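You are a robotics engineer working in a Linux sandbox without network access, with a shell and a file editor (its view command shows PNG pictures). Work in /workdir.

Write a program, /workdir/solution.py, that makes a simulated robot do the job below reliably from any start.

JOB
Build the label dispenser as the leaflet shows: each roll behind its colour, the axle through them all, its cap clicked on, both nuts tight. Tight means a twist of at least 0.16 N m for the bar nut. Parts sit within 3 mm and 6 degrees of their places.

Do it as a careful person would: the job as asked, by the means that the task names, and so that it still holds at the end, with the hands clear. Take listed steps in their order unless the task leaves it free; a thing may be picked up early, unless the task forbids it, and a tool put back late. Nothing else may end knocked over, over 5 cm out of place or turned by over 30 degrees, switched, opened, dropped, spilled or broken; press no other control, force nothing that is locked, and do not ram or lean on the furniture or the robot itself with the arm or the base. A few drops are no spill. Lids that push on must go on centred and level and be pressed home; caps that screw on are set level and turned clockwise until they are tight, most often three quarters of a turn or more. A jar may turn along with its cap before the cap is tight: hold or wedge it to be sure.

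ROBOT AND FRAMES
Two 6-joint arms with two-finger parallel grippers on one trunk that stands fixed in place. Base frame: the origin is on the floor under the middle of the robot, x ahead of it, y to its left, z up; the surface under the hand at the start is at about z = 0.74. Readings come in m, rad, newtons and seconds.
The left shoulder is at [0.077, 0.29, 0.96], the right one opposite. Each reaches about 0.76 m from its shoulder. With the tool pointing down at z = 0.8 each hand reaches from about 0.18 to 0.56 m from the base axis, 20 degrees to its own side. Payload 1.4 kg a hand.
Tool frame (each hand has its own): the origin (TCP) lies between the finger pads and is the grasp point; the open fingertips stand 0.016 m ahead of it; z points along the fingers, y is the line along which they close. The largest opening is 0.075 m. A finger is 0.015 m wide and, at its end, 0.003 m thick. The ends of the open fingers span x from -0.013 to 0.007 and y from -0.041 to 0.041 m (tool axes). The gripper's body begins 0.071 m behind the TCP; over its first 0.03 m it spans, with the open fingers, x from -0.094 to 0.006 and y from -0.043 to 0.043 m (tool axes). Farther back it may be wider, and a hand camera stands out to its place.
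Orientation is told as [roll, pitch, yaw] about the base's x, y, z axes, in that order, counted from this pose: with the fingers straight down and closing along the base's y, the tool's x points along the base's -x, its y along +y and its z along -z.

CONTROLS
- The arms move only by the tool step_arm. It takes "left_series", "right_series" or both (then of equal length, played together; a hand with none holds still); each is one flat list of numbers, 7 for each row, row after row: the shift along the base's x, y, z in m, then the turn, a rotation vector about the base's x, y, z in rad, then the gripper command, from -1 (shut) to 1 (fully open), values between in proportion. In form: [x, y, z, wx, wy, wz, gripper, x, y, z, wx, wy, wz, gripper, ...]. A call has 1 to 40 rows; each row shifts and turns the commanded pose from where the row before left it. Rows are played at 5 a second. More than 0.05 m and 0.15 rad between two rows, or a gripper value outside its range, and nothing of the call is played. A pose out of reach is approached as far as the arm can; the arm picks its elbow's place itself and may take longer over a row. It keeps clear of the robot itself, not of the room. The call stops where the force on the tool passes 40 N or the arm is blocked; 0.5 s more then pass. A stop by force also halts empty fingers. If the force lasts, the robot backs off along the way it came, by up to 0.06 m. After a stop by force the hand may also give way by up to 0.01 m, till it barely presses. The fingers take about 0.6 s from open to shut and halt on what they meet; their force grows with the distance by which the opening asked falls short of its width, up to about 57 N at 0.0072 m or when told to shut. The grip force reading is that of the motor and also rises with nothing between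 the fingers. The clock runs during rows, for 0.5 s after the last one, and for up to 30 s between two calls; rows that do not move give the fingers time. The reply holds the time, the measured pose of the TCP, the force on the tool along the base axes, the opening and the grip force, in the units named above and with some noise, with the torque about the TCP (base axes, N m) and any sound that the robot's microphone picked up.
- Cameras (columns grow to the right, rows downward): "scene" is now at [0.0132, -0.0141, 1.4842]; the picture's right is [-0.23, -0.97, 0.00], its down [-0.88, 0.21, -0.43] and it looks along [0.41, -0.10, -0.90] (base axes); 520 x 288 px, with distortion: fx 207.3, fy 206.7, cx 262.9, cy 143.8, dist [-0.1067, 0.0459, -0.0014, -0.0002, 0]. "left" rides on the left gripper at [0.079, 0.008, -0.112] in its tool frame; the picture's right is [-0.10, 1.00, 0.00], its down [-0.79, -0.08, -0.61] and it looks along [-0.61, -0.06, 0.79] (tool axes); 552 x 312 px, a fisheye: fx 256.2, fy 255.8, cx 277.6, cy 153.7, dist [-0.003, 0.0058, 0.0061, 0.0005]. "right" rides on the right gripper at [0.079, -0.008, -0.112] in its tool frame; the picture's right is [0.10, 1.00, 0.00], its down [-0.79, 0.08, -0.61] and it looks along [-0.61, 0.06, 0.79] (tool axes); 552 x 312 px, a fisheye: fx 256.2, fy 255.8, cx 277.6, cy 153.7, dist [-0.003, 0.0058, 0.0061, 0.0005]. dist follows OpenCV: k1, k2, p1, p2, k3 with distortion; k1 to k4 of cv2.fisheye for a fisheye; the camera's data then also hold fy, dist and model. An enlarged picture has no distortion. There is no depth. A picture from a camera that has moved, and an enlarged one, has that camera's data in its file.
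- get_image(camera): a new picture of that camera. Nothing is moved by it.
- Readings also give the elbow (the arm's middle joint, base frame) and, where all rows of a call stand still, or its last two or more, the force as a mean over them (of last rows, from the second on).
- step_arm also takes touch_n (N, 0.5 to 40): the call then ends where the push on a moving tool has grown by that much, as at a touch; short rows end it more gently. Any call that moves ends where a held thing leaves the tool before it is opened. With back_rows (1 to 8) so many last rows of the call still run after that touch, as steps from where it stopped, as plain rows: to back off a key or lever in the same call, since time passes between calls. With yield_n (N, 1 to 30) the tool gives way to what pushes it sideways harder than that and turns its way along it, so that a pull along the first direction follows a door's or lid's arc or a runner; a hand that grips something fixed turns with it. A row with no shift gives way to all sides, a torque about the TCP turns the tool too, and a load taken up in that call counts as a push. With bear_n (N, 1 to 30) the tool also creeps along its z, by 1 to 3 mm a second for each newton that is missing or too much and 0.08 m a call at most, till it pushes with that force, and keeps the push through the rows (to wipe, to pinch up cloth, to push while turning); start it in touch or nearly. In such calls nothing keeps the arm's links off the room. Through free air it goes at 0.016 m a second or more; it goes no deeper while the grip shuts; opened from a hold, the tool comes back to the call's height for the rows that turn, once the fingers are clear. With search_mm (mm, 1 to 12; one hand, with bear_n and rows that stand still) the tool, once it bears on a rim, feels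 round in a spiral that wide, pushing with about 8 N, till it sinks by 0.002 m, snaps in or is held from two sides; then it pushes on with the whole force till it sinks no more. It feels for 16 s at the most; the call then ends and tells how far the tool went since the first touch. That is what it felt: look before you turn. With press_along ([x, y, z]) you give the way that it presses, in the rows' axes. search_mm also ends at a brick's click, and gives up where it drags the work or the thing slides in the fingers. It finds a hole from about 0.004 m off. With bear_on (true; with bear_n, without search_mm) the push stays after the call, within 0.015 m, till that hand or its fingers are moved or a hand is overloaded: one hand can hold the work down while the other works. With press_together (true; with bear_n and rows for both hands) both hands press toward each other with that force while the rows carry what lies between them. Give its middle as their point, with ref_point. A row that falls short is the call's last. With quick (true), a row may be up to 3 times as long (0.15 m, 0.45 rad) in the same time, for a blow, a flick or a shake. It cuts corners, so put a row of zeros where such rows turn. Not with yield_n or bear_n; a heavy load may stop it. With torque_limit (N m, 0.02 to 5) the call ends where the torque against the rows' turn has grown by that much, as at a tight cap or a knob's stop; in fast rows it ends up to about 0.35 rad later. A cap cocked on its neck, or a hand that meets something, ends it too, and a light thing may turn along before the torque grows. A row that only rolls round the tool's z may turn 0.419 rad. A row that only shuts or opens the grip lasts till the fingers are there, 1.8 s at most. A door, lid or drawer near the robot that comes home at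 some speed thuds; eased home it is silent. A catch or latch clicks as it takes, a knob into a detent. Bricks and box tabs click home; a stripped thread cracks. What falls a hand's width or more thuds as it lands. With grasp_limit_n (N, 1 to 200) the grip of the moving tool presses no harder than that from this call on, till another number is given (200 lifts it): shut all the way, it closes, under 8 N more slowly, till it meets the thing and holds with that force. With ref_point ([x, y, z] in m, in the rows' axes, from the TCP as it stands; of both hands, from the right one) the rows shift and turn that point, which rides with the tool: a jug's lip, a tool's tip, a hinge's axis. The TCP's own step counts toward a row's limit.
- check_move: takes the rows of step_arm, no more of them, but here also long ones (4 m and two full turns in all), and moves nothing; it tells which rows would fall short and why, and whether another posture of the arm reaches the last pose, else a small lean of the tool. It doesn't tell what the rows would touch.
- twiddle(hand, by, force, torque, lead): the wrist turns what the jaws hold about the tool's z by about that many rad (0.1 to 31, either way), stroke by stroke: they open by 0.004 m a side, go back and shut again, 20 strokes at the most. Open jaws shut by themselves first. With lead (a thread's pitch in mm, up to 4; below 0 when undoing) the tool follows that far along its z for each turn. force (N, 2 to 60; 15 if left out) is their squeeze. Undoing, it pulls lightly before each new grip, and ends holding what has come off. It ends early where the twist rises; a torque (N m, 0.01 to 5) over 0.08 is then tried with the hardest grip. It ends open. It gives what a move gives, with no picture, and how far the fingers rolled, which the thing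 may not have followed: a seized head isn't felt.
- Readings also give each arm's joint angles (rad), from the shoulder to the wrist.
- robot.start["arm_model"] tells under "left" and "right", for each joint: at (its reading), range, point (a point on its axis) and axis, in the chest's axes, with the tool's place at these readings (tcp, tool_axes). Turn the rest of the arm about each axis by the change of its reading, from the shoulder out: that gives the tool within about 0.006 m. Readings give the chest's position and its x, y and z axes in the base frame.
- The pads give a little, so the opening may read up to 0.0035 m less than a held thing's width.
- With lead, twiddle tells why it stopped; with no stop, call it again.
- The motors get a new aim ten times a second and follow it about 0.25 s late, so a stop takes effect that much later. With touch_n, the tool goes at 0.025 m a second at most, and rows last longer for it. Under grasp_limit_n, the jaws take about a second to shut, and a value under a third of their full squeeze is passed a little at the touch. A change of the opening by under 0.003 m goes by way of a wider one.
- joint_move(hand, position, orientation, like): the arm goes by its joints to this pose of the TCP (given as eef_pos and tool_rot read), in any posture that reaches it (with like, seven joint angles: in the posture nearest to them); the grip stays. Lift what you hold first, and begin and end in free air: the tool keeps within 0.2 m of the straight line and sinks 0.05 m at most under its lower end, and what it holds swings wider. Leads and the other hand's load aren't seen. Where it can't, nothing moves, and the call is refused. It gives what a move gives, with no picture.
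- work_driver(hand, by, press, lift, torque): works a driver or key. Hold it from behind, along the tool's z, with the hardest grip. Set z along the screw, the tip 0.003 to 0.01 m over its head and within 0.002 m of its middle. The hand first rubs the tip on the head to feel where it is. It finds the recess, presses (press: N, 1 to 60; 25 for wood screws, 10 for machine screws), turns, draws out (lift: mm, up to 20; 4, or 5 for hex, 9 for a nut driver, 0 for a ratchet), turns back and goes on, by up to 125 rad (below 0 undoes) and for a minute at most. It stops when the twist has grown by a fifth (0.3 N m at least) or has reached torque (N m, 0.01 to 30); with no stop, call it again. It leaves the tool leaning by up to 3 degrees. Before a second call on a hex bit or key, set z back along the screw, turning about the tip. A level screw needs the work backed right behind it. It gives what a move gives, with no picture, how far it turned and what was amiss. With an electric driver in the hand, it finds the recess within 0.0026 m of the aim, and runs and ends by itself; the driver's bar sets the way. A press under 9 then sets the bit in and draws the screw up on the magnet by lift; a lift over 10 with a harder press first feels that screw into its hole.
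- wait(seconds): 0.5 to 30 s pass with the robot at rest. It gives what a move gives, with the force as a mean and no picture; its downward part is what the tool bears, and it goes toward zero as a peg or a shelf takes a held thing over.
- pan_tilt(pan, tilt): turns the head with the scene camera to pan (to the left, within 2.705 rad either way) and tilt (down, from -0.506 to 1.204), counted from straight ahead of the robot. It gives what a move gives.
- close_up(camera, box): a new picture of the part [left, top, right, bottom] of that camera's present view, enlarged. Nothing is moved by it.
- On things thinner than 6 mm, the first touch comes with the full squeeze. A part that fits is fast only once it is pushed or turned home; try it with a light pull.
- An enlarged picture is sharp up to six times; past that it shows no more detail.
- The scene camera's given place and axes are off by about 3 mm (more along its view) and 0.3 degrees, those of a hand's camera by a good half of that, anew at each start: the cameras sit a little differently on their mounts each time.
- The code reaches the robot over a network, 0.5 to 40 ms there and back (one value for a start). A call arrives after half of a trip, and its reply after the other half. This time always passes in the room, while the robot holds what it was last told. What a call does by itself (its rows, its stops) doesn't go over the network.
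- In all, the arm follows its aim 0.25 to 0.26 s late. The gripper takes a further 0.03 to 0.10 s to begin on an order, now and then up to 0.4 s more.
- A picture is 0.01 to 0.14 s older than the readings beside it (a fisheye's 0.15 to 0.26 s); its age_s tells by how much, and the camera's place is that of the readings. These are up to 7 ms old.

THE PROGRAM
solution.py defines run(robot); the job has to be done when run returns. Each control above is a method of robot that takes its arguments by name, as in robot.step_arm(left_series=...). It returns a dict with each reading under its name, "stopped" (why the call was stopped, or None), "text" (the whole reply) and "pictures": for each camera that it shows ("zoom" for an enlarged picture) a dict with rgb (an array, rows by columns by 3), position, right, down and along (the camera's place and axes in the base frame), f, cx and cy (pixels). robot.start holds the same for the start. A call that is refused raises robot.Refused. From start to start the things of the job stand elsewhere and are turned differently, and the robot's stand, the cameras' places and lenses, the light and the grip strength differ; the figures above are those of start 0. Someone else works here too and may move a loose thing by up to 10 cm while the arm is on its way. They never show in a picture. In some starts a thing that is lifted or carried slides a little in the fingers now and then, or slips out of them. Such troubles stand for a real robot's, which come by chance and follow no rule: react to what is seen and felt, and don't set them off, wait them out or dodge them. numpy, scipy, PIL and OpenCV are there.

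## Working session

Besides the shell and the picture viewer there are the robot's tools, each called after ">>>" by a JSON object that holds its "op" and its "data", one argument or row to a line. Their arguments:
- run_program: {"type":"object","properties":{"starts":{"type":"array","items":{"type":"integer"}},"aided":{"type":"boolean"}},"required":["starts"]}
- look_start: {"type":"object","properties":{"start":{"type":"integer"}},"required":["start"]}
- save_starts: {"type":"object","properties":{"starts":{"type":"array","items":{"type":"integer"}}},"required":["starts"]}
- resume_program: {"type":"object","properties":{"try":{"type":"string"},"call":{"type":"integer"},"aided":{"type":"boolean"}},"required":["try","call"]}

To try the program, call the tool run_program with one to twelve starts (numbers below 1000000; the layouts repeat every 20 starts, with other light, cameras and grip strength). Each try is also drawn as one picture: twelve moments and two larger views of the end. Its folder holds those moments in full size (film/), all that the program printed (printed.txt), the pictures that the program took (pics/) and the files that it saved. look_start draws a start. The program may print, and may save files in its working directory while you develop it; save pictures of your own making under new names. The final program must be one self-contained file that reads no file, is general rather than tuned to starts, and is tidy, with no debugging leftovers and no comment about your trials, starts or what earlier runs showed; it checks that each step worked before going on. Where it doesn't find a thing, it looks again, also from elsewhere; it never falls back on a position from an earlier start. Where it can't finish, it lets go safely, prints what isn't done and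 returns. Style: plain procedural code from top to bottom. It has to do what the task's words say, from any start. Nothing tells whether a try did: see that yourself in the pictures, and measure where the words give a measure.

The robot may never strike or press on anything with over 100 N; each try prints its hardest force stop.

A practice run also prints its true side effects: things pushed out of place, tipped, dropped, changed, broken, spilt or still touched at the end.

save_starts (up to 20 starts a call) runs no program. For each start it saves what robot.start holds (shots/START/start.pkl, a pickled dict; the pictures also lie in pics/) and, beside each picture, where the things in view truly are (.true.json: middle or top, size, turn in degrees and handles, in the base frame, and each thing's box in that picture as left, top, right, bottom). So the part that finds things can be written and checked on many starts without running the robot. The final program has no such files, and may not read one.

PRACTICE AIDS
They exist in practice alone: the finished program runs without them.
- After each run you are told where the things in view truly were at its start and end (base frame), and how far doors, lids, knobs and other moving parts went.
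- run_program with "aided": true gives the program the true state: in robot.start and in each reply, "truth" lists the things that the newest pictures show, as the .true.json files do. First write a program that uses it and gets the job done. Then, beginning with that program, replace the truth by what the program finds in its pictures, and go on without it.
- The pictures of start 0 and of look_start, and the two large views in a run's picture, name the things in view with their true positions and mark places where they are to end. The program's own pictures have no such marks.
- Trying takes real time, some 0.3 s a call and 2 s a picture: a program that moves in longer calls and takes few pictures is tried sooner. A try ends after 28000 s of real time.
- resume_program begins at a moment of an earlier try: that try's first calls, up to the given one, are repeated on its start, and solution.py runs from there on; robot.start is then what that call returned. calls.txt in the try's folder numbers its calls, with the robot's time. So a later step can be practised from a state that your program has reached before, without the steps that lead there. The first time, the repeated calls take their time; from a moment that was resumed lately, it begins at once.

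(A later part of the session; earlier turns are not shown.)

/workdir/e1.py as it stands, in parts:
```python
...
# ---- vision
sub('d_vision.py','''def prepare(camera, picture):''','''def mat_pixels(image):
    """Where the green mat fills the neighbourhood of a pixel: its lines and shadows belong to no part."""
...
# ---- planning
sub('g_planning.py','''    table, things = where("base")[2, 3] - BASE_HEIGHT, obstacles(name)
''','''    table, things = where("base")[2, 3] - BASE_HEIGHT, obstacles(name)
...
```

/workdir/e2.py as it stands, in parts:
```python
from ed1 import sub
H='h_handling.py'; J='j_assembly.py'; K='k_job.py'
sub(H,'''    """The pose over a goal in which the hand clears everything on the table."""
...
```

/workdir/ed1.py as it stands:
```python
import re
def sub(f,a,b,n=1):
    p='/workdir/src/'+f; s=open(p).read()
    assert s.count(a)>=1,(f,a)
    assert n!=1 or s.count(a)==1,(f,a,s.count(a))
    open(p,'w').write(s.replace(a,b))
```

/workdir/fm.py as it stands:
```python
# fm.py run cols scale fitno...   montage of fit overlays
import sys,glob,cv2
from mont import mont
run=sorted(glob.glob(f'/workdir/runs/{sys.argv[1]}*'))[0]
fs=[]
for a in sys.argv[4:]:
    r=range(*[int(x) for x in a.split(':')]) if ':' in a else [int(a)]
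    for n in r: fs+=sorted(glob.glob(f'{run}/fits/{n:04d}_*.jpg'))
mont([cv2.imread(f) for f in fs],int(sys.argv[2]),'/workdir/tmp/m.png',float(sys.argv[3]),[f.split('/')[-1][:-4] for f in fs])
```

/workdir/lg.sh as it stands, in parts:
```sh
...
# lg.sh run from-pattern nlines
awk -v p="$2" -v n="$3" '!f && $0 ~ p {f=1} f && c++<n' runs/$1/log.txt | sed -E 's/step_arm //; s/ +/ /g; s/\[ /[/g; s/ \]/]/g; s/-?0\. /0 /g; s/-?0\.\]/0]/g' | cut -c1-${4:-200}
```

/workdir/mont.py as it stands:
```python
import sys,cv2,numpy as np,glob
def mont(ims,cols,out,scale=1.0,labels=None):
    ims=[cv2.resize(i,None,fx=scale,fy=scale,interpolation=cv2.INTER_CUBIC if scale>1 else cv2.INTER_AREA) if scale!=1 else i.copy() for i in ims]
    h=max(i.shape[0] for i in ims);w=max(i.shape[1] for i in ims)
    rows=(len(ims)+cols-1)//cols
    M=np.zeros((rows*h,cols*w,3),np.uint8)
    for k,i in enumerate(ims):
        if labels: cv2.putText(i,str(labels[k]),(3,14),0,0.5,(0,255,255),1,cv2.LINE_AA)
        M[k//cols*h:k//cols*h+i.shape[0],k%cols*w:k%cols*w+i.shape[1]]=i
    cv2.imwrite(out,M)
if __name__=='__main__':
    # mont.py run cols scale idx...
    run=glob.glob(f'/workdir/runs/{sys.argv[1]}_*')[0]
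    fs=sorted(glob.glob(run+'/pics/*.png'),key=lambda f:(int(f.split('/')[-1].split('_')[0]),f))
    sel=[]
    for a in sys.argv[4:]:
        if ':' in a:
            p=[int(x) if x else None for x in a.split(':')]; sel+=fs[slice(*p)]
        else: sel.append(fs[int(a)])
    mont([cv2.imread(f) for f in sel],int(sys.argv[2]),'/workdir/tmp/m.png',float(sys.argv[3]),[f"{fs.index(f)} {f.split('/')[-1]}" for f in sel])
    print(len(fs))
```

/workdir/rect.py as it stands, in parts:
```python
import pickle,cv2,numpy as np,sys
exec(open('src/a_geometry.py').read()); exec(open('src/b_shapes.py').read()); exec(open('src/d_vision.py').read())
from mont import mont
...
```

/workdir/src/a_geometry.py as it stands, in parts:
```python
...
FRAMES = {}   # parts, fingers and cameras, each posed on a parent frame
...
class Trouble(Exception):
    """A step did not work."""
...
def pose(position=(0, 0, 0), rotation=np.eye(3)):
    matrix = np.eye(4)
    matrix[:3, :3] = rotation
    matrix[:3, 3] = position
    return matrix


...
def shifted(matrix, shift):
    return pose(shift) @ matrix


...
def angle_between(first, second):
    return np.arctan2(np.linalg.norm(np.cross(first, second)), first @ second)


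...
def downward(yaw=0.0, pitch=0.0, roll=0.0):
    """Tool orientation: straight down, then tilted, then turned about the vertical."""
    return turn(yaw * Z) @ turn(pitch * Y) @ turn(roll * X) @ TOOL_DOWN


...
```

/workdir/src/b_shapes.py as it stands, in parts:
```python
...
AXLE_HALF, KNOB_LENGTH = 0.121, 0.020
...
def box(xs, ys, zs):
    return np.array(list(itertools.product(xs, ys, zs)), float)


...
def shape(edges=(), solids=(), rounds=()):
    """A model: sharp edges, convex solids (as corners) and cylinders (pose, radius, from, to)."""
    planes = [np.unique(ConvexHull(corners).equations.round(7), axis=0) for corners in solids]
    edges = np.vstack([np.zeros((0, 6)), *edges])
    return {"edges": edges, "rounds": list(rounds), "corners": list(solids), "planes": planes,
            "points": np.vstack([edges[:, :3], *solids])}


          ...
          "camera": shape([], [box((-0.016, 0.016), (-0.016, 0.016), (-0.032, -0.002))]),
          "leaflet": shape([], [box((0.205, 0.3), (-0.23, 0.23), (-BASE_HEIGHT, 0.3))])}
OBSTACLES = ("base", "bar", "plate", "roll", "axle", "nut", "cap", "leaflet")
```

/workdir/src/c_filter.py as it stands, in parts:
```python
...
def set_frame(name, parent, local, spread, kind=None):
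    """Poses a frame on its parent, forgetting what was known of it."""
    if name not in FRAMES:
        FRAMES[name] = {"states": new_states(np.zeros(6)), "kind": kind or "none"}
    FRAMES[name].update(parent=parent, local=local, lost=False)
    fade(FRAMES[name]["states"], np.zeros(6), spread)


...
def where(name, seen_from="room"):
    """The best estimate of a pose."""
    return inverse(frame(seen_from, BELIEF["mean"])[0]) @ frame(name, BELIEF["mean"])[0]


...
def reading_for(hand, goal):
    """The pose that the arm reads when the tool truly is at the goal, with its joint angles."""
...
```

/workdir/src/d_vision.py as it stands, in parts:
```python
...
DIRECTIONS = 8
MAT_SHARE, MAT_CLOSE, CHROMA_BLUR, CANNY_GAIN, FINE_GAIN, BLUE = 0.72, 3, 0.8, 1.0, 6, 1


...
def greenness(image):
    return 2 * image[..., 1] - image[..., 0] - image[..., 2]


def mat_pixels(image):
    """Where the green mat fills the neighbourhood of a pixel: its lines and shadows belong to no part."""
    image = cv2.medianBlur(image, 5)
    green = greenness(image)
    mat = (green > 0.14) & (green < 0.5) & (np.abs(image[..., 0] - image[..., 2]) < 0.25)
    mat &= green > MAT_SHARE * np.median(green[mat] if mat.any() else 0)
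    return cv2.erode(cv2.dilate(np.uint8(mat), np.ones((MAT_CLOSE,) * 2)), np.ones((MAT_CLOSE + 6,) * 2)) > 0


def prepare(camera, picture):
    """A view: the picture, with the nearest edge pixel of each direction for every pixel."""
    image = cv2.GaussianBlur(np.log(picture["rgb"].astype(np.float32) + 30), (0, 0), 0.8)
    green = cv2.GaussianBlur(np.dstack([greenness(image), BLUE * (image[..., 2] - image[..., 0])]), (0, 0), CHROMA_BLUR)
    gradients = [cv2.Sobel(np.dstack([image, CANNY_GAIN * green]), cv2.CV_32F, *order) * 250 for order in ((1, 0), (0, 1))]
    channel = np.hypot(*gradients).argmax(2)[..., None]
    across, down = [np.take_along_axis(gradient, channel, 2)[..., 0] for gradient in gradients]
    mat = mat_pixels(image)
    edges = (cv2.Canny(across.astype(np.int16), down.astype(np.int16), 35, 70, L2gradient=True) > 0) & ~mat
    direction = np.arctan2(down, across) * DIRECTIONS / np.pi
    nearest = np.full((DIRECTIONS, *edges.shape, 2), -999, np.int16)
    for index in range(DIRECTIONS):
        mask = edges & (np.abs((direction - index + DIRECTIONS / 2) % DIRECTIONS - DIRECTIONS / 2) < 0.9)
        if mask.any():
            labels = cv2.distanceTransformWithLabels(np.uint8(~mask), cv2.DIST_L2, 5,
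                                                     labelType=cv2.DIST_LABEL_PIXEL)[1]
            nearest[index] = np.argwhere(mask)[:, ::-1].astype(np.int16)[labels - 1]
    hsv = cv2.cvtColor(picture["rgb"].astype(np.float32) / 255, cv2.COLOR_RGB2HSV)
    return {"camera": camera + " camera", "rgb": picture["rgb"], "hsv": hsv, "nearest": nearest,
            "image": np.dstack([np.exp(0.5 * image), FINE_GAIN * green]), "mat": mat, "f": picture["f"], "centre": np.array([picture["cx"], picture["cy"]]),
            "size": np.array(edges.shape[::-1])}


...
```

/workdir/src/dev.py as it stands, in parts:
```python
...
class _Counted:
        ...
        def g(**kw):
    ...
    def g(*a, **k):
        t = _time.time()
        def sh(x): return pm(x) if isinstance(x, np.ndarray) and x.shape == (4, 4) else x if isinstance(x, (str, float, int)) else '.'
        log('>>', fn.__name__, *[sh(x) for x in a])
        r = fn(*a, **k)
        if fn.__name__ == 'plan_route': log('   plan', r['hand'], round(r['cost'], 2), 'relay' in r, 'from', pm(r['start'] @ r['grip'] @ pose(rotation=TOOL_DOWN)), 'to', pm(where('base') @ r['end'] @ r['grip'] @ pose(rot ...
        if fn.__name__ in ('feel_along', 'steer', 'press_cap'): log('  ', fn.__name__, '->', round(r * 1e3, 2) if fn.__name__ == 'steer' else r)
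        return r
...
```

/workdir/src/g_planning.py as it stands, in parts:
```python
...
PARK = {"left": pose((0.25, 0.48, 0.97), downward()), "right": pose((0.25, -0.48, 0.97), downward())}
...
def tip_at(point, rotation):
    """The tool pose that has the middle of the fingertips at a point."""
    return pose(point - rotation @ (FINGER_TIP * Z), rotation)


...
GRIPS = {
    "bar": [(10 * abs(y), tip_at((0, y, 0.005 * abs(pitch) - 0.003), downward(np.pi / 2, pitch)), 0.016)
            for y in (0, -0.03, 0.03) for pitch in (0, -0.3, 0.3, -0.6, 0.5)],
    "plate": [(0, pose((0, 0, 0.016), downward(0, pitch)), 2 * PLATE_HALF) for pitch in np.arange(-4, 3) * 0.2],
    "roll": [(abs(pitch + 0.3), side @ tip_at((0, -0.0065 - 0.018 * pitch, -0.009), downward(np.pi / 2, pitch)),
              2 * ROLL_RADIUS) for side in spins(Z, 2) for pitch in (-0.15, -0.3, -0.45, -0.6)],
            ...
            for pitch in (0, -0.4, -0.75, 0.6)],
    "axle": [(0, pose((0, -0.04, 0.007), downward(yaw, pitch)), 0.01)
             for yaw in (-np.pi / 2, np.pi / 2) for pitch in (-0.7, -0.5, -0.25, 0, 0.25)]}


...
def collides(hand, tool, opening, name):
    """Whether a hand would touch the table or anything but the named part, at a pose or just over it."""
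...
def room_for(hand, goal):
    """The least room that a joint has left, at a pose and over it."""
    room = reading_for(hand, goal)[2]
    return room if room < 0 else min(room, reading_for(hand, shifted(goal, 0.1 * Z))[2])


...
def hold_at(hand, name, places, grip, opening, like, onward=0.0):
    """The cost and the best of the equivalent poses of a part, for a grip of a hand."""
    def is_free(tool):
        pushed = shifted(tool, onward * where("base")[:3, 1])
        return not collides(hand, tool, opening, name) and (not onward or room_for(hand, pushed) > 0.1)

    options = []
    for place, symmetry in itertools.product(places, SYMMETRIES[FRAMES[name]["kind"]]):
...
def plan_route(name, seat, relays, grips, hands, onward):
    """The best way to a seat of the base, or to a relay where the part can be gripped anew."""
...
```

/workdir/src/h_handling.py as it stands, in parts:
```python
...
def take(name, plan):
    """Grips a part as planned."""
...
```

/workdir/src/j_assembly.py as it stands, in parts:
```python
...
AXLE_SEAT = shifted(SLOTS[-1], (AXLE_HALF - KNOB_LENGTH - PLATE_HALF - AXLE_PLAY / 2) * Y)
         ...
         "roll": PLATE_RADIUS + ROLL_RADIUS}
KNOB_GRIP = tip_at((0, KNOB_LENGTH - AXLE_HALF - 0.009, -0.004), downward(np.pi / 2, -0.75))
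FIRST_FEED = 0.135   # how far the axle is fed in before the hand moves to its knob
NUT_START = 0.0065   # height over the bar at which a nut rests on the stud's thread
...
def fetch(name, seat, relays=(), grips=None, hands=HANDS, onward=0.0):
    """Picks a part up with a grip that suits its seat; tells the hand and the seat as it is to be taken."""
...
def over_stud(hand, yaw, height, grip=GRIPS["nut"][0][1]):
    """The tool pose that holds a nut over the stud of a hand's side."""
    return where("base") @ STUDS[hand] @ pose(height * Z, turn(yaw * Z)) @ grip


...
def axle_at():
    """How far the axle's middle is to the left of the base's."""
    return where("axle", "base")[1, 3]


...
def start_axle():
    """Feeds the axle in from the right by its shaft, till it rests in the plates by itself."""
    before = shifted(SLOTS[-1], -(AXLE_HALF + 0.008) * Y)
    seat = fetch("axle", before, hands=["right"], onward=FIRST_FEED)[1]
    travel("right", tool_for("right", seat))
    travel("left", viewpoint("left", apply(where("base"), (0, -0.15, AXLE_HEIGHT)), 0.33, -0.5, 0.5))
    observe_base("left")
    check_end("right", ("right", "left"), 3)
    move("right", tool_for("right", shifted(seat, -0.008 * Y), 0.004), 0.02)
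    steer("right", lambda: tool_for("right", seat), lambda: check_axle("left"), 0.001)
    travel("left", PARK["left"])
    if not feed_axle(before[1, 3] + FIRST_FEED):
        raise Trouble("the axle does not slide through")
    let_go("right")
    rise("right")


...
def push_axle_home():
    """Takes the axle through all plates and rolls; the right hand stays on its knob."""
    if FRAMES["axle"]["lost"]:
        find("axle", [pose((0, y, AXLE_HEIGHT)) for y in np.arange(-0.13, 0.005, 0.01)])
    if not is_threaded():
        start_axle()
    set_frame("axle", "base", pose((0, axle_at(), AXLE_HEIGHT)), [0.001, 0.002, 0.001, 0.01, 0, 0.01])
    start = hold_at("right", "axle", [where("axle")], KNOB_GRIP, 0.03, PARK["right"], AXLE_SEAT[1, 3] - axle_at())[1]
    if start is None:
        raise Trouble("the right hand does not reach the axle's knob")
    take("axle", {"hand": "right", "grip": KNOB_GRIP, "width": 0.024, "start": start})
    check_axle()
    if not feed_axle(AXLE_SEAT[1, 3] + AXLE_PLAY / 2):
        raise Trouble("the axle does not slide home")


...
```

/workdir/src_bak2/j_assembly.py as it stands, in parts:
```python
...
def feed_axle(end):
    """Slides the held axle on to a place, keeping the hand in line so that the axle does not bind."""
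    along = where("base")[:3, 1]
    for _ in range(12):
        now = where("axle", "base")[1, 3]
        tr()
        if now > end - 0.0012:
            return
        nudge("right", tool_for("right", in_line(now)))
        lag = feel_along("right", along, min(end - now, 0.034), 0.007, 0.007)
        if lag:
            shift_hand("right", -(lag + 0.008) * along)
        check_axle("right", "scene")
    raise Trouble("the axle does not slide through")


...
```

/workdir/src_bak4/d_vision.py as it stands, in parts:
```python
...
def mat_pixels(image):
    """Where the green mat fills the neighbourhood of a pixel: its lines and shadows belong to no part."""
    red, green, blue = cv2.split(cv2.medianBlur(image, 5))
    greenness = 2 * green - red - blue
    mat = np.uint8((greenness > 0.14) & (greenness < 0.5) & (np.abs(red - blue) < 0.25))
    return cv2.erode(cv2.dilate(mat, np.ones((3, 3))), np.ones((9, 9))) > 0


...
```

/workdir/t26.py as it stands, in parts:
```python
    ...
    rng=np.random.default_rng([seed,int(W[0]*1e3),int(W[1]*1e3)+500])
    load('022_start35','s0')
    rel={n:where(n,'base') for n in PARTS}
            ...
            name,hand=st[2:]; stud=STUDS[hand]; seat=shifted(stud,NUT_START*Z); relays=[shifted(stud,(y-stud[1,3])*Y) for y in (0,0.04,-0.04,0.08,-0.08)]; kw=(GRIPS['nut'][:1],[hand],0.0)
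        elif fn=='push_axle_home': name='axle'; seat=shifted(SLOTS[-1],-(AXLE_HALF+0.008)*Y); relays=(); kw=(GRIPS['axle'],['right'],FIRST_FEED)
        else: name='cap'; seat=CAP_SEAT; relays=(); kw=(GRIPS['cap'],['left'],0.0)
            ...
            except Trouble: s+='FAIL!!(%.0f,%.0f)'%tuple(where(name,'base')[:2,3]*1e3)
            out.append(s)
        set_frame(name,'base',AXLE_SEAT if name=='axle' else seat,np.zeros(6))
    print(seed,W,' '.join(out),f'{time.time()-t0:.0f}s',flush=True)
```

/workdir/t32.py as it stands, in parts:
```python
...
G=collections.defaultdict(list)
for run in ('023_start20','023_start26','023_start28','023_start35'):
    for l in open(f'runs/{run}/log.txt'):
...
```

```bash
cd /workdir && python - <<'EOF'
from ed1 import sub
sub('d_vision.py','MAT_SHARE, MAT_CLOSE, CHROMA_BLUR, CANNY_GAIN, FINE_GAIN, BLUE = 0.72, 3, 0.8, 1.0, 6, 1\n','')
sub('d_vision.py','''    green = cv2.GaussianBlur(np.dstack([greenness(image), BLUE * (image[..., 2] - image[..., 0])]), (0, 0), CHROMA_BLUR)
''','''    green = cv2.GaussianBlur(greenness(image), (0, 0), 0.8)
''')
sub('d_vision.py','CANNY_GAIN * green','green')
sub('d_vision.py','FINE_GAIN * green','6 * green')
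sub('d_vision.py','MAT_SHARE *','0.72 *')
sub('d_vision.py','np.ones((MAT_CLOSE,) * 2)), np.ones((MAT_CLOSE + 6,) * 2))','np.ones((3, 3))), np.ones((9, 9)))')
EOF
sed -n '1690,1796p' runs/023_start28/log.txt | grep -v "fit.* base" | sed -E 's/step_arm //; s/ +/ /g; s/\[ /[/g; s/ \]/]/g; s/-?0\. /0 /g; s/-?0\.\]/0]/g; s/ M \[.*gap/ gap/' | cut -c1-130
```

```text
 steer -> 1.03
#829 t=1120.5 right n=2 d=[0 0 0 0 0 0] {'grasp_limit_n': 200} p [0.4482, -0.3683, 0.7821] F [0.4, -0.5, 1.1] gap 0.0528 
#830 t=1122.6 right n=8 d=[0 0 93.42 0 0 0] p [0.4478, -0.3682, 0.8716] F [-3.3, 0.7, -1.6] gap 0.0528 
>> place right [0 85. 30 0 0 0] 0.055
#831 t=1126.0 left n=14 d=[-105.61 384.56 -8.76 26.2 37.24 85.63] p [0.2557, 0.4801, 0.9737] F [-2.5, -1.8, -0.7] gap 0.0749 
#832 t=1129.4 right n=14 d=[-63.78 296.19 4.51 -0.58 0.39 -0.19] p [0.383, -0.0721, 0.8766] F [0.3, 0.0, 0.0] gap 0.0528 
>> watch left
#833 t=1132.8 left n=14 d=[103.8 -385.53 9.47 -25.25 -33.5 -87.24] p [0.3579, 0.0955, 0.9834] F [-3.4, 0.3, -1.2] gap 0.0749 
 fit650 roll 1 ['r', 'l'] ok 0.912 239 0.885 moved [0 0.5 -0.1 -0.2 0 -0.1]
 at [-0.14 0.08 71.41 0.09 -0.04 -0.11]
#837 t=1134.4 right n=2 d=[0.4 -0.24 -9.36 -0.13 0.02 0.02] p [0.384, -0.0721, 0.8684] F [-0.8, 0.6, 1.0] gap 0.0528 
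>> steer right . . 0.0008 3
 fit652 roll 1 ['r'] ok 0.882 119 0.338 moved [0 0 0 0 0 0]
 at [-0.27 -0.41 63.86 0.05 0.11 -0.13]
#839 t=1135.7 right n=3 d=[0.27 0.41 -5.86 -0.04 -0.11 0.13] p [0.3838, -0.0713, 0.8635] F [-0.5, -0.4, 2.6] gap 0.0528 
 fit654 roll 1 ['r'] ok 0.874 119 0.271 moved [0 0 0 0 0 0]
 at [-0.32 -0.25 58.98 0.04 0.13 -0.18]
 steer -> 0.49
>> feel_along right . 0.04
#841 t=1137.0 right n=3 d=[0.01 0.09 -6. 0 0 0] p [0.3832, -0.0714, 0.8593] F [0.2, 1.0, 4.3] gap 0.0528 
#842 t=1138.2 right n=3 d=[0.01 0.09 -6. 0 0 0] p [0.3834, -0.0695, 0.8577] F [0.5, 0.2, 14.5] gap 0.0528 
#843 t=1139.1 right n=2 d=[-0.01 -0.07 4.75 0 0 0] p [0.3841, -0.0699, 0.8585] F [-4.8, -2.8, 4.4] gap 0.0528 
 feel_along -> True
 fit656 roll 1 ['r'] ok 0.891 119 0.212 moved [0 0 0 0 0 0]
 at [-0.33 1.73 54.75 0.65 0.05 -0.49]
#845 t=1140.6 right n=4 d=[0 0 25.25 0 0 0] p [0.384, -0.0708, 0.8794] F [0.4, -0.3, -2.4] gap 0.0528 
 fit658 roll 1 ['r', 'l'] ok 0.925 239 1.36 moved [0 0 0 0 0 0]
 at [-0.52 0.97 74.09 0.06 0.44 -0.5]
#848 t=1142.0 right n=2 d=[0.27 -0.84 -12.56 -0.12 -0.4 0.46] p [0.3836, -0.0724, 0.8692] F [0.2, 0.6, 1.6] gap 0.0528 
>> steer right . . 0.0008 3
 fit660 roll 1 ['r'] ok 0.933 119 0.36 moved [0 0 0 0 0 0]
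 at [-0.04 -1.08 64.79 -0.37 -0.38 -0.44]
#850 t=1143.3 right n=3 d=[0.12 1.04 -6.83 0.36 0.38 0.44] p [0.3843, -0.0727, 0.862] F [-1.0, 1.3, 1.8] gap 0.0528 
 fit662 roll 1 ['r'] ok 0.883 120 0.13 moved [0 0 0 0 0 0]
 at [-0.21 -1.1 57.5 -0.16 -0.19 0.44]
#852 t=1144.4 right n=2 d=[0.17 1.09 0.48 0.15 0.19 -0.44] p [0.3851, -0.071, 0.861] F [2.1, 1.8, -0.2] gap 0.0528 
 fit664 roll 1 ['r'] ok 0.899 119 0.124 moved [0 0 0 0 0 0]
 at [0.72 0.19 56.24 -0.06 -0.2 0.27]
#854 t=1145.6 right n=2 d=[-0.72 -0.2 1.76 0.06 0.2 -0.27] p [0.3846, -0.0715, 0.8628] F [-2.7, -1.7, -0.6] gap 0.0528 
 fit666 roll 1 ['r'] ok 0.908 120 0.0811 moved [0 0 0 0 0 0]
 at [0.27 -0.22 58.08 -0.14 -0.01 0.12]
 steer -> 0.34
>> feel_along right . 0.04
#856 t=1147.1 right n=4 d=[0.01 0.09 -6. 0 0 0] p [0.3842, -0.071, 0.8593] F [1.1, 0.3, 5.0] gap 0.0528 
#857 t=1148.4 right n=4 d=[0.01 0.09 -6. 0 0 0] p [0.3849, -0.0702, 0.8574] F [0.4, -0.1, 13.6] gap 0.0528 
#858 t=1149.4 right n=2 d=[-0.01 -0.08 5.1 0 0 0] p [0.385, -0.0702, 0.8588] F [-0.9, -0.2, 6.8] gap 0.0528 
 feel_along -> True
 fit668 roll 1 ['r'] ok 0.899 119 0.101 moved [0 0 0 0 0 0]
 at [0.63 1.7 54.59 0.38 0.06 -0.03]
#860 t=1150.9 right n=4 d=[0 0 25.41 0 0 0] p [0.3834, -0.0708, 0.8787] F [1.5, 0.5, -2.2] gap 0.0528 
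 fit670 roll 1 ['r', 'l'] ok 0.9 239 0.332 moved [0 0 0 -0.1 0 0]
 at [-1.05 0.33 73.53 0.03 0.29 -0.06]
#863 t=1152.2 right n=2 d=[1.14 0.16 -12.09 -0.1 -0.25 0] p [0.3843, -0.0709, 0.8695] F [0.6, -0.9, 1.4] gap 0.0528 
>> steer right . . 0.0008 3
 fit672 roll 1 ['r'] ok 0.882 119 0.165 moved [0 0 0 0 0 0]
 at [-0.37 0.61 65.35 0.15 0.19 -0.06]
#865 t=1153.6 right n=3 d=[0.36 0.4 -7.33 -0.15 -0.19 0.06] p [0.3847, -0.0698, 0.8631] F [-0.6, -0.3, 0.9] gap 0.0528 
 fit674 roll 1 ['r'] ok 0.874 119 0.118 moved [0 0 0 0 0 0]
 at [0.61 1.03 58.57 0.16 -0.16 -0.07]
 steer -> 0.59
>> feel_along right . 0.04
#867 t=1155.1 right n=4 d=[0.01 0.09 -6. 0 0 0] p [0.3847, -0.0694, 0.859] F [-0.7, -0.3, 6.0] gap 0.0528 
#868 t=1156.4 right n=4 d=[0.01 0.09 -6. 0 0 0] p [0.3855, -0.0686, 0.8572] F [0.8, 0.5, 14.5] gap 0.0528 
#869 t=1157.4 right n=2 d=[0 -0.08 5.01 0 0 0] p [0.3859, -0.069, 0.8585] F [-4.3, -1.7, 4.9] gap 0.0528 
 feel_along -> True
 fit676 roll 1 ['r'] ok 0.874 119 0.148 moved [0 0 0 0 0 0]
 at [1.3 2.76 54.58 0.75 -0.24 -0.15]
#871 t=1158.9 right n=4 d=[0 0 25.42 0 0 0] p [0.3858, -0.0702, 0.8791] F [0.2, 0.3, -1.4] gap 0.0528 
 fit678 roll 1 ['r', 'l'] ok 0.895 239 0.489 moved [0 0 0 0 0 0]
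 at [0.67 1.93 73.93 0.23 0.14 -0.14]
#874 t=1160.2 right n=2 d=[-1.17 -2.5 -12.4 -0.24 -0.05 0.19] p [0.3831, -0.0725, 0.8695] F [0.9, 1.2, 0.7] gap 0.0528 
>> steer right . . 0.0008 3
 fit680 roll 1 ['r'] ok 0.908 120 0.319 moved [0 0 0 0 0 0]
 at [-1.5 -0.95 64.79 -0.17 -0.03 0]
#876 t=1161.6 right n=3 d=[1.5 -0.05 -6.81 0.17 0.03 0] p [0.3845, -0.072, 0.8621] F [-0.6, -0.2, 1.6] gap 0.0528 
 fit682 roll 1 ['r'] ok 0.916 119 0.169 moved [0 0 0 0 0 0]
 at [-0.25 -0.33 57.81 -0.15 -0.04 0.14]
 steer -> 0.72
>> feel_along right . 0.04
#878 t=1163.1 right n=4 d=[0 0.09 -6. 0 0 0] p [0.3853, -0.0714, 0.8586] F [2.8, 2.8, 9.2] gap 0.0528 
#879 t=1164.4 right n=4 d=[0 0.09 -6. 0 0 0] p [0.3857, -0.0708, 0.8574] F [-2.1, -0.2, 15.2] gap 0.0528 
#880 t=1165.3 right n=2 d=[0 -0.09 6.02 0 0 0] p [0.3861, -0.0712, 0.8584] F [-5.6, -1.2, 6.4] gap 0.0528 
 feel_along -> True
 fit684 roll 1 ['r'] ok 0.891 119 0.0847 moved [0 0 0 0 0 0]
 at [0.97 1.3 54.71 0.61 -0.18 0.07]
#882 t=1166.9 right n=4 d=[0 0 25.29 0 0 0] p [0.3862, -0.0719, 0.8783] F [0.3, 0.3, -2.5] gap 0.0528 
PRINT Trying again: the roll 1 does not go into its seat.
>> withdraw
```

```bash
cd /workdir && python fm.py 023_start28 3 0.9 654 656 658; sed -n '1796,1931p' runs/023_start28/log.txt | grep  " at \|feel_along ->\|sits\|PRINT" | sed -E 's/ +/ /g' | tr '\n' ';' | cut -c1-1800; grep TRUE runs/023_start28/log.txt | head -2 | cut -c1-150
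```

```text
 sits roll 1 False [ 1.05 1.61 73.88 -0.01 0.01 0. ]; at [-0.95 -1.64 71.93 -0.08 0.53 0.01]; at [ 0.84 -0.04 63.08 0.09 -0.12 0.04]; at [-0.16 -0.05 59.13 0.15 -0.15 0.17]; feel_along -> True; at [ 0.13 1.35 54.66 0.55 -0.45 -0. ]; at [-0.81 0.4 73.01 0.01 0.02 0. ]; at [-0.63 0.36 65.72 0.11 -0.09 -0.01]; at [-0.75 0.46 57.8 0.06 -0.03 -0. ]; at [-0.75 0.15 57.76 0.07 -0. 0.01]; feel_along -> True; at [ 0.94 2.06 54.52 0.53 0.15 0.11]; at [ 0.34 0.34 73.09 -0.21 0.41 0.36]; at [ 1.94 -0.37 64.49 -0.2 -0.61 -0.09]; at [-0.12 -1.11 58.31 -0.35 -0.1 -0.01]; at [-0.24 1.54 57.18 0.02 0.22 0.12]; feel_along -> True; at [ 0.54 4.21 54.32 0.62 0.09 -0. ]; at [-0.13 3.2 73.74 0.53 0.82 -0.02]; at [-2.15 -0.87 62.39 -0.02 0.24 0.02]; at [-0.15 -1.07 59.49 -0.03 -0.02 -0.12]; feel_along -> False; at [ 0.73 -1.79 18.26 -0.06 -0.2 -0.22]; at [ 0.64 -1.8 14.25 -0.14 -0.14 0.08]; at [ 0.64 -1.03 14.35 -0.16 -0.17 0.13]; feel_along -> True; at [ 0.24 -0.94 0.09 -0.07 -0.18 0.14]; sits roll 1 True [ 0.23 -1.67 0.63 -0.08 -0.18 1.18];
   TRUE plates +0/93/0 +2/93/3 +0/93/0 +0/93/0 +0/93/0 +0/93/0 +0/93/0  rolls +6/79/90 +6/79/90 -6/79/90 -6/79/90 +16/79/90 +16/79/90 [('axle', [0.467
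   TRUE plates +0/93/0 +0/93/0 +0/93/0 +0/93/0 +0/93/0 -1/93/3 +0/93/0  rolls -2/1/90 +0/1/90 +1/1/90 +1/1/90 -2/1/90 +0/1/90 [('axle', [0.467, -0.154
```

View /workdir/tmp/m.png

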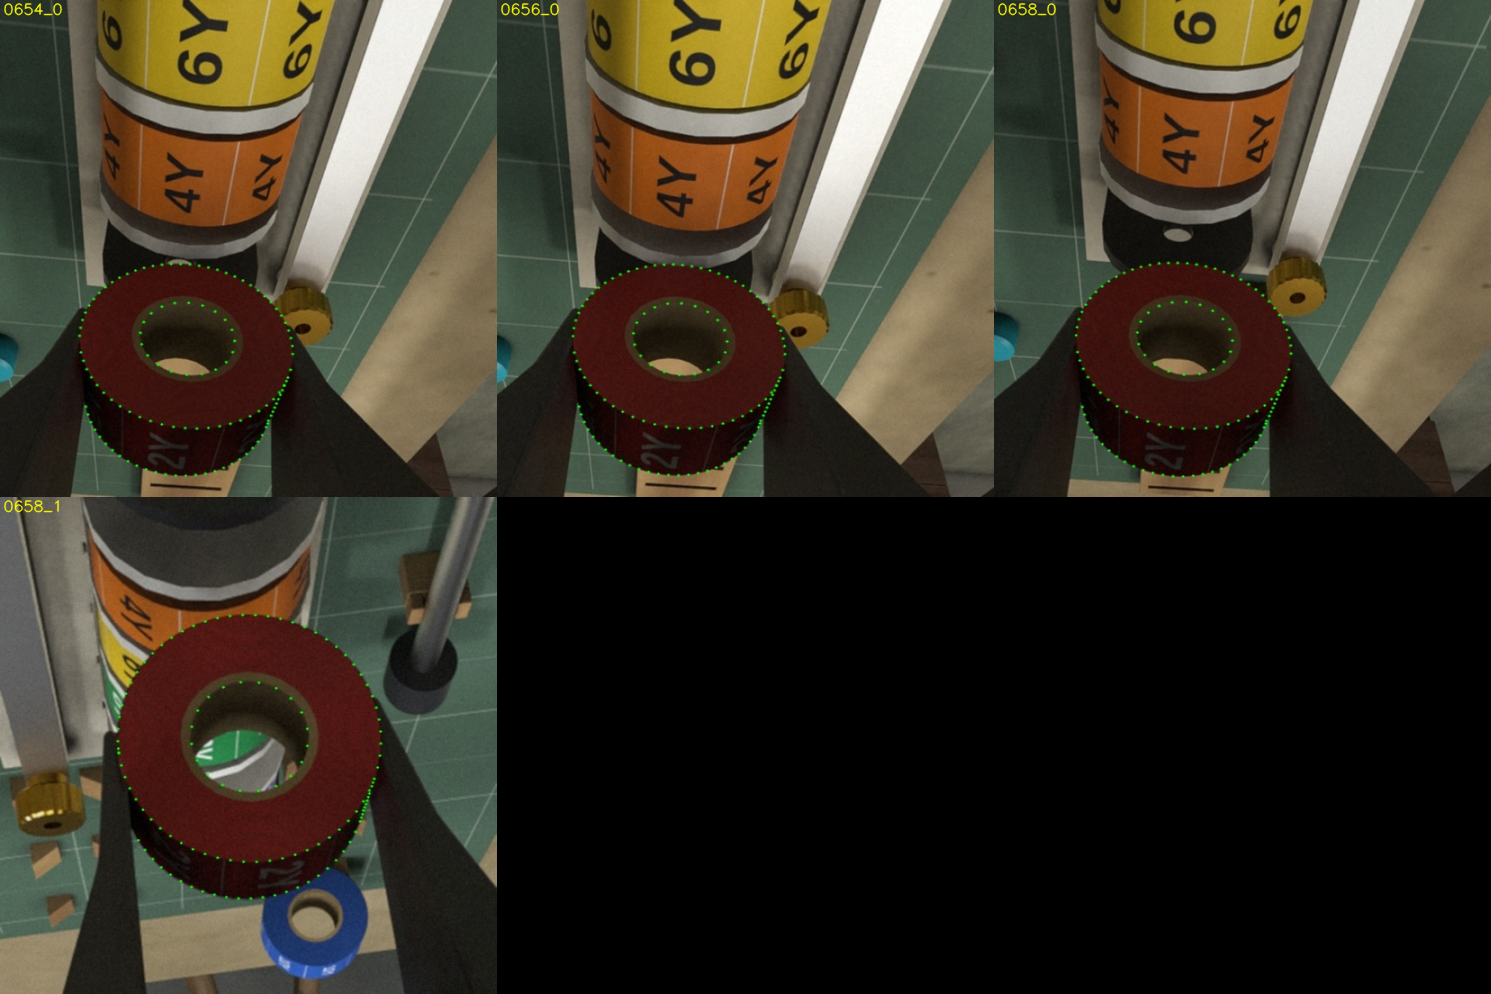

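```bash
cd /workdir && python - <<'EOF'
from ed1 import sub
sub('b_shapes.py','''          "leaflet": shape(''','''          "axle stands": shape([], [box((-0.01, 0.01), (y - 0.01, y + 0.01), (-0.019, 0.004)) for y in (-0.066, 0.073)]),
          "leaflet": shape(''')
sub('b_shapes.py','"cap", "leaflet")','"cap", "axle stands", "leaflet")')
sub('g_planning.py','''    "axle": [(0, pose((0, -0.04, 0.007), downward(yaw, pitch)), 0.01)
             for yaw in (-np.pi / 2, np.pi / 2) for pitch in (-0.7, -0.5, -0.25, 0, 0.25)]}
''','''    "axle": [(0.2 * (yaw < 0), pose((0, y, 0.007), downward(yaw, pitch)), 0.01)
             for y, yaw in ((-0.042, np.pi / 2), (-0.028, -np.pi / 2)) for pitch in (-0.7, -0.5, -0.3, 0, 0.25)],
    "knob": [(0, tip_at((0, KNOB_LENGTH / 2 - AXLE_HALF - 0.001, -0.005), downward(yaw, pitch)), 0.024)
             for yaw, pitch in ((np.pi / 2, -0.75), (-np.pi / 2, -0.2), (-np.pi / 2, 0), (-np.pi / 2, 0.3))]}
''')
sub('g_planning.py','''        pushed = shifted(tool, onward * where("base")[:3, 1])
        return not collides(hand, tool, opening, name) and (not onward or room_for(hand, pushed) > 0.1)
''','''        pushed = shifted(tool, onward * where("base")[:3, 1])
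        return not collides(hand, tool, opening, name) and (
            not onward or room_for(hand, pushed) > 0.1 and not collides(hand, pushed, opening, name))
''')
sub('j_assembly.py','''KNOB_GRIP = tip_at((0, KNOB_LENGTH - AXLE_HALF - 0.009, -0.004), downward(np.pi / 2, -0.75))
''','')
sub('j_assembly.py','''    start = hold_at("right", "axle", [where("axle")], KNOB_GRIP, 0.03, PARK["right"], AXLE_SEAT[1, 3] - axle_at())[1]
    if start is None:
        raise Trouble("the right hand does not reach the axle's knob")
    take("axle", {"hand": "right", "grip": KNOB_GRIP, "width": 0.024, "start": start})
''','''    now = where("axle", "base")
    plan = plan_route("axle", now, (), GRIPS["knob"], ["right"], max(AXLE_SEAT[1, 3] - now[1, 3], 0.001))
    take("axle", {**plan, "start": where("base") @ plan["end"]})
''')
sub('j_assembly.py','''    seat = fetch("axle", before, hands=["right"], onward=FIRST_FEED)[1]
''','''    if "axle stands" not in FRAMES:
        set_frame("axle stands", "base", where("axle", "base"), np.zeros(6), "axle stands")
    seat = fetch("axle", before, hands=["right"], onward=FIRST_FEED + 0.003)[1]
''')
EOF
python - <<'EOF'
s=open('/workdir/t26.py').read()
s=s.replace("kw=(GRIPS['axle'],['right'],FIRST_FEED)","kw=(GRIPS['axle'],['right'],FIRST_FEED+0.003); set_frame('axle stands','base',where('axle','base'),np.zeros(6),'axle stands')")
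s=s.replace("""            out.append(s)
""","""            def gi(p,k): return [i for i,g in enumerate(GRIPS[k]) if g[1] is p['grip']]
            if name=='axle' and 'FAIL' not in s:
                s+=str(gi(p,'axle')); now=shifted(seat,FIRST_FEED*Y); set_frame('axle','base',now,np.zeros(6))
                try:
                    p=plan_route('axle',now,(),GRIPS['knob'],['right'],AXLE_SEAT[1,3]-now[1,3]); t=where('base')@p['end']@p['grip']
                    s+=f" knob{p['cost']:.1f}{gi(p,'knob')} room {room_for('right',t):.2f} {room_for('right',shifted(t,(AXLE_SEAT[1,3]-now[1,3])*Y)):.2f} tilt {angle_between(t[:3,2],-Z):.2f}"
                except Trouble: s+=' knobFAIL!!'
            if name.startswith('nut'): s+='/%d'%sum(reading_for(hand,over_stud(hand,yaw,0))[2]>0.2 for yaw in np.arange(3,-3,-0.13))
            out.append(s)
""")
s=s.replace("022_start35","023_start35")
open('/workdir/t26.py','w').write(s)
EOF
(OMP_NUM_THREADS=1 python t26.py 0 1 axle,cap,nut > tmp/o1.txt & OMP_NUM_THREADS=1 python t26.py 1 2 axle,cap,nut > tmp/o2.txt; wait; cat tmp/o1.txt tmp/o2.txt)
```

```text
0 (0.332, -0.15) n2:l0.4/30 n1:l0.7>r0.0/32 ae:r0.9[9] knob0.3[2] room 0.52 0.53 tilt 0.00 cp:l2.2 2s
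0 (0.332, -0.1) n1:l1.2/31 n2:l0.2>r0.0/32 ae:r1.0[2] knob0.3[2] room 0.50 0.21 tilt 0.00 cp:l2.2 2s
0 (0.332, -0.05) n2:l1.1/30 n1:l0.2>r0.0/31 ae:r0.7[2] knob0.3[2] room 0.47 0.15 tilt 0.00 cp:l2.2 2s
0 (0.332, 0) n2:l0.2/31 n1:l0.6>r0.2/31 ae:r0.5[2] knob0.5[3] room 0.54 0.20 tilt 0.30 cp:l1.8 2s
0 (0.382, -0.15) n2:l0.8/30 n1:l0.7>r0.0/31 ae:r0.8[9] knob0.5[2] room 0.75 0.56 tilt 0.26 cp:l2.3 3s
0 (0.382, -0.1) n2:l1.6/30 n1:l0.7>r0.0/31 ae:r0.9[2] knob0.3[2] room 0.52 0.23 tilt 0.00 cp:l2.4 2s
0 (0.382, -0.05) n2:l0.6/30 n1:l0.2>r0.3/31 ae:r0.5[2] knob0.5[3] room 0.52 0.28 tilt 0.30 cp:l2.3 3s
0 (0.382, 0) n2:l1.5/30 n1:l0.2>r0.3/30 ae:r0.5[2] knob0.5[3] room 0.45 0.16 tilt 0.30 cp:l2.2 3s
0 (0.432, -0.1) n2:l0.7>l1.3/30 n1:l0.6>r0.6/30 ae:r1.2[9] knob0.5[2] room 0.64 0.38 tilt 0.26 cp:l2.9 5s
0 (0.432, -0.05) n1:l1.5/31 n2:l0.6>r0.3/30 ae:r1.4[9] knob0.3[2] room 0.48 0.25 tilt 0.00 cp:l2.4 3s
0 (0.432, 0) n1:l1.1/30 n2:l0.2>r1.3/30 ae:r1.8[9] knob0.6[3] room 0.54 0.27 tilt 0.40 cp:l1.8 4s
0 (0.432, 0.05) n1:l0.6>l0.6/31 n2:l0.6>r0.7/31 ae:r2.0[0] knob0.6[3] room 0.44 0.20 tilt 0.30 cp:l1.8 5s
1 (0.332, -0.15) n1:l0.1/30 n2:l0.4>r0.3/32 ae:r1.0[9] knob0.5[2] room 0.55 0.45 tilt 0.26 cp:l2.2 2s
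1 (0.332, -0.1) n2:l1.1/31 n1:l0.3>r0.1/31 ae:r1.3[9] knob0.4[2] room 0.44 0.36 tilt 0.00 cp:l2.2 3s
1 (0.332, -0.05) n2:l0.7>l0.7/30 n1:l0.2>r0.0/31 ae:r0.6[2] knob0.4[2] room 0.44 0.11 tilt 0.00 cp:l2.2 4s
1 (0.332, 0) n1:l0.5/31 n2:l0.2>r0.5/31 ae:r0.6[2] knob0.5[3] room 0.49 0.19 tilt 0.30 cp:l1.8 2s
1 (0.382, -0.15) n2:l0.3/30 n1:l0.7>r0.0/31 ae:r1.0[9] knob0.3[2] room 0.53 0.48 tilt 0.00 cp:l2.1 3s
1 (0.382, -0.1) n1:l0.7/31 n2:l0.6>r0.0/31 ae:r1.1[9] knob0.3[2] room 0.51 0.45 tilt 0.00 cp:l2.3 3s
1 (0.382, -0.05) n1:l1.6/30 n2:l0.5>r0.1/31 ae:r0.6[2] knob0.3[2] room 0.45 0.16 tilt 0.00 cp:l2.6 3s
1 (0.382, 0) n1:l0.6>l0.3/31 n2:l0.6>r0.6/31 ae:r0.7[2] knob0.6[3] room 0.43 0.14 tilt 0.30 cp:l2.0 3s
1 (0.432, -0.1) n2:l1.7/30 n1:l0.6>r1.0/31 ae:r1.4[9] knob0.5[2] room 0.62 0.32 tilt 0.26 cp:l2.4 6s
1 (0.432, -0.05) n1:l1.4/30 n2:l0.6>r0.6/30 ae:r1.4[9] knob0.5[2] room 0.54 0.28 tilt 0.26 cp:l2.3 3s
1 (0.432, 0) n2:l0.9>l0.7/30 n1:l0.6>r0.9/30 ae:r1.7[9] knob0.5[3] room 0.46 0.27 tilt 0.30 cp:l2.0 6s
1 (0.432, 0.05) n2:l1.2/31 n1:l0.6>r0.8/30 ae:r1.3[0] knob1.5[0] room 0.77 0.88 tilt 0.75 cp:l1.8 4s
```

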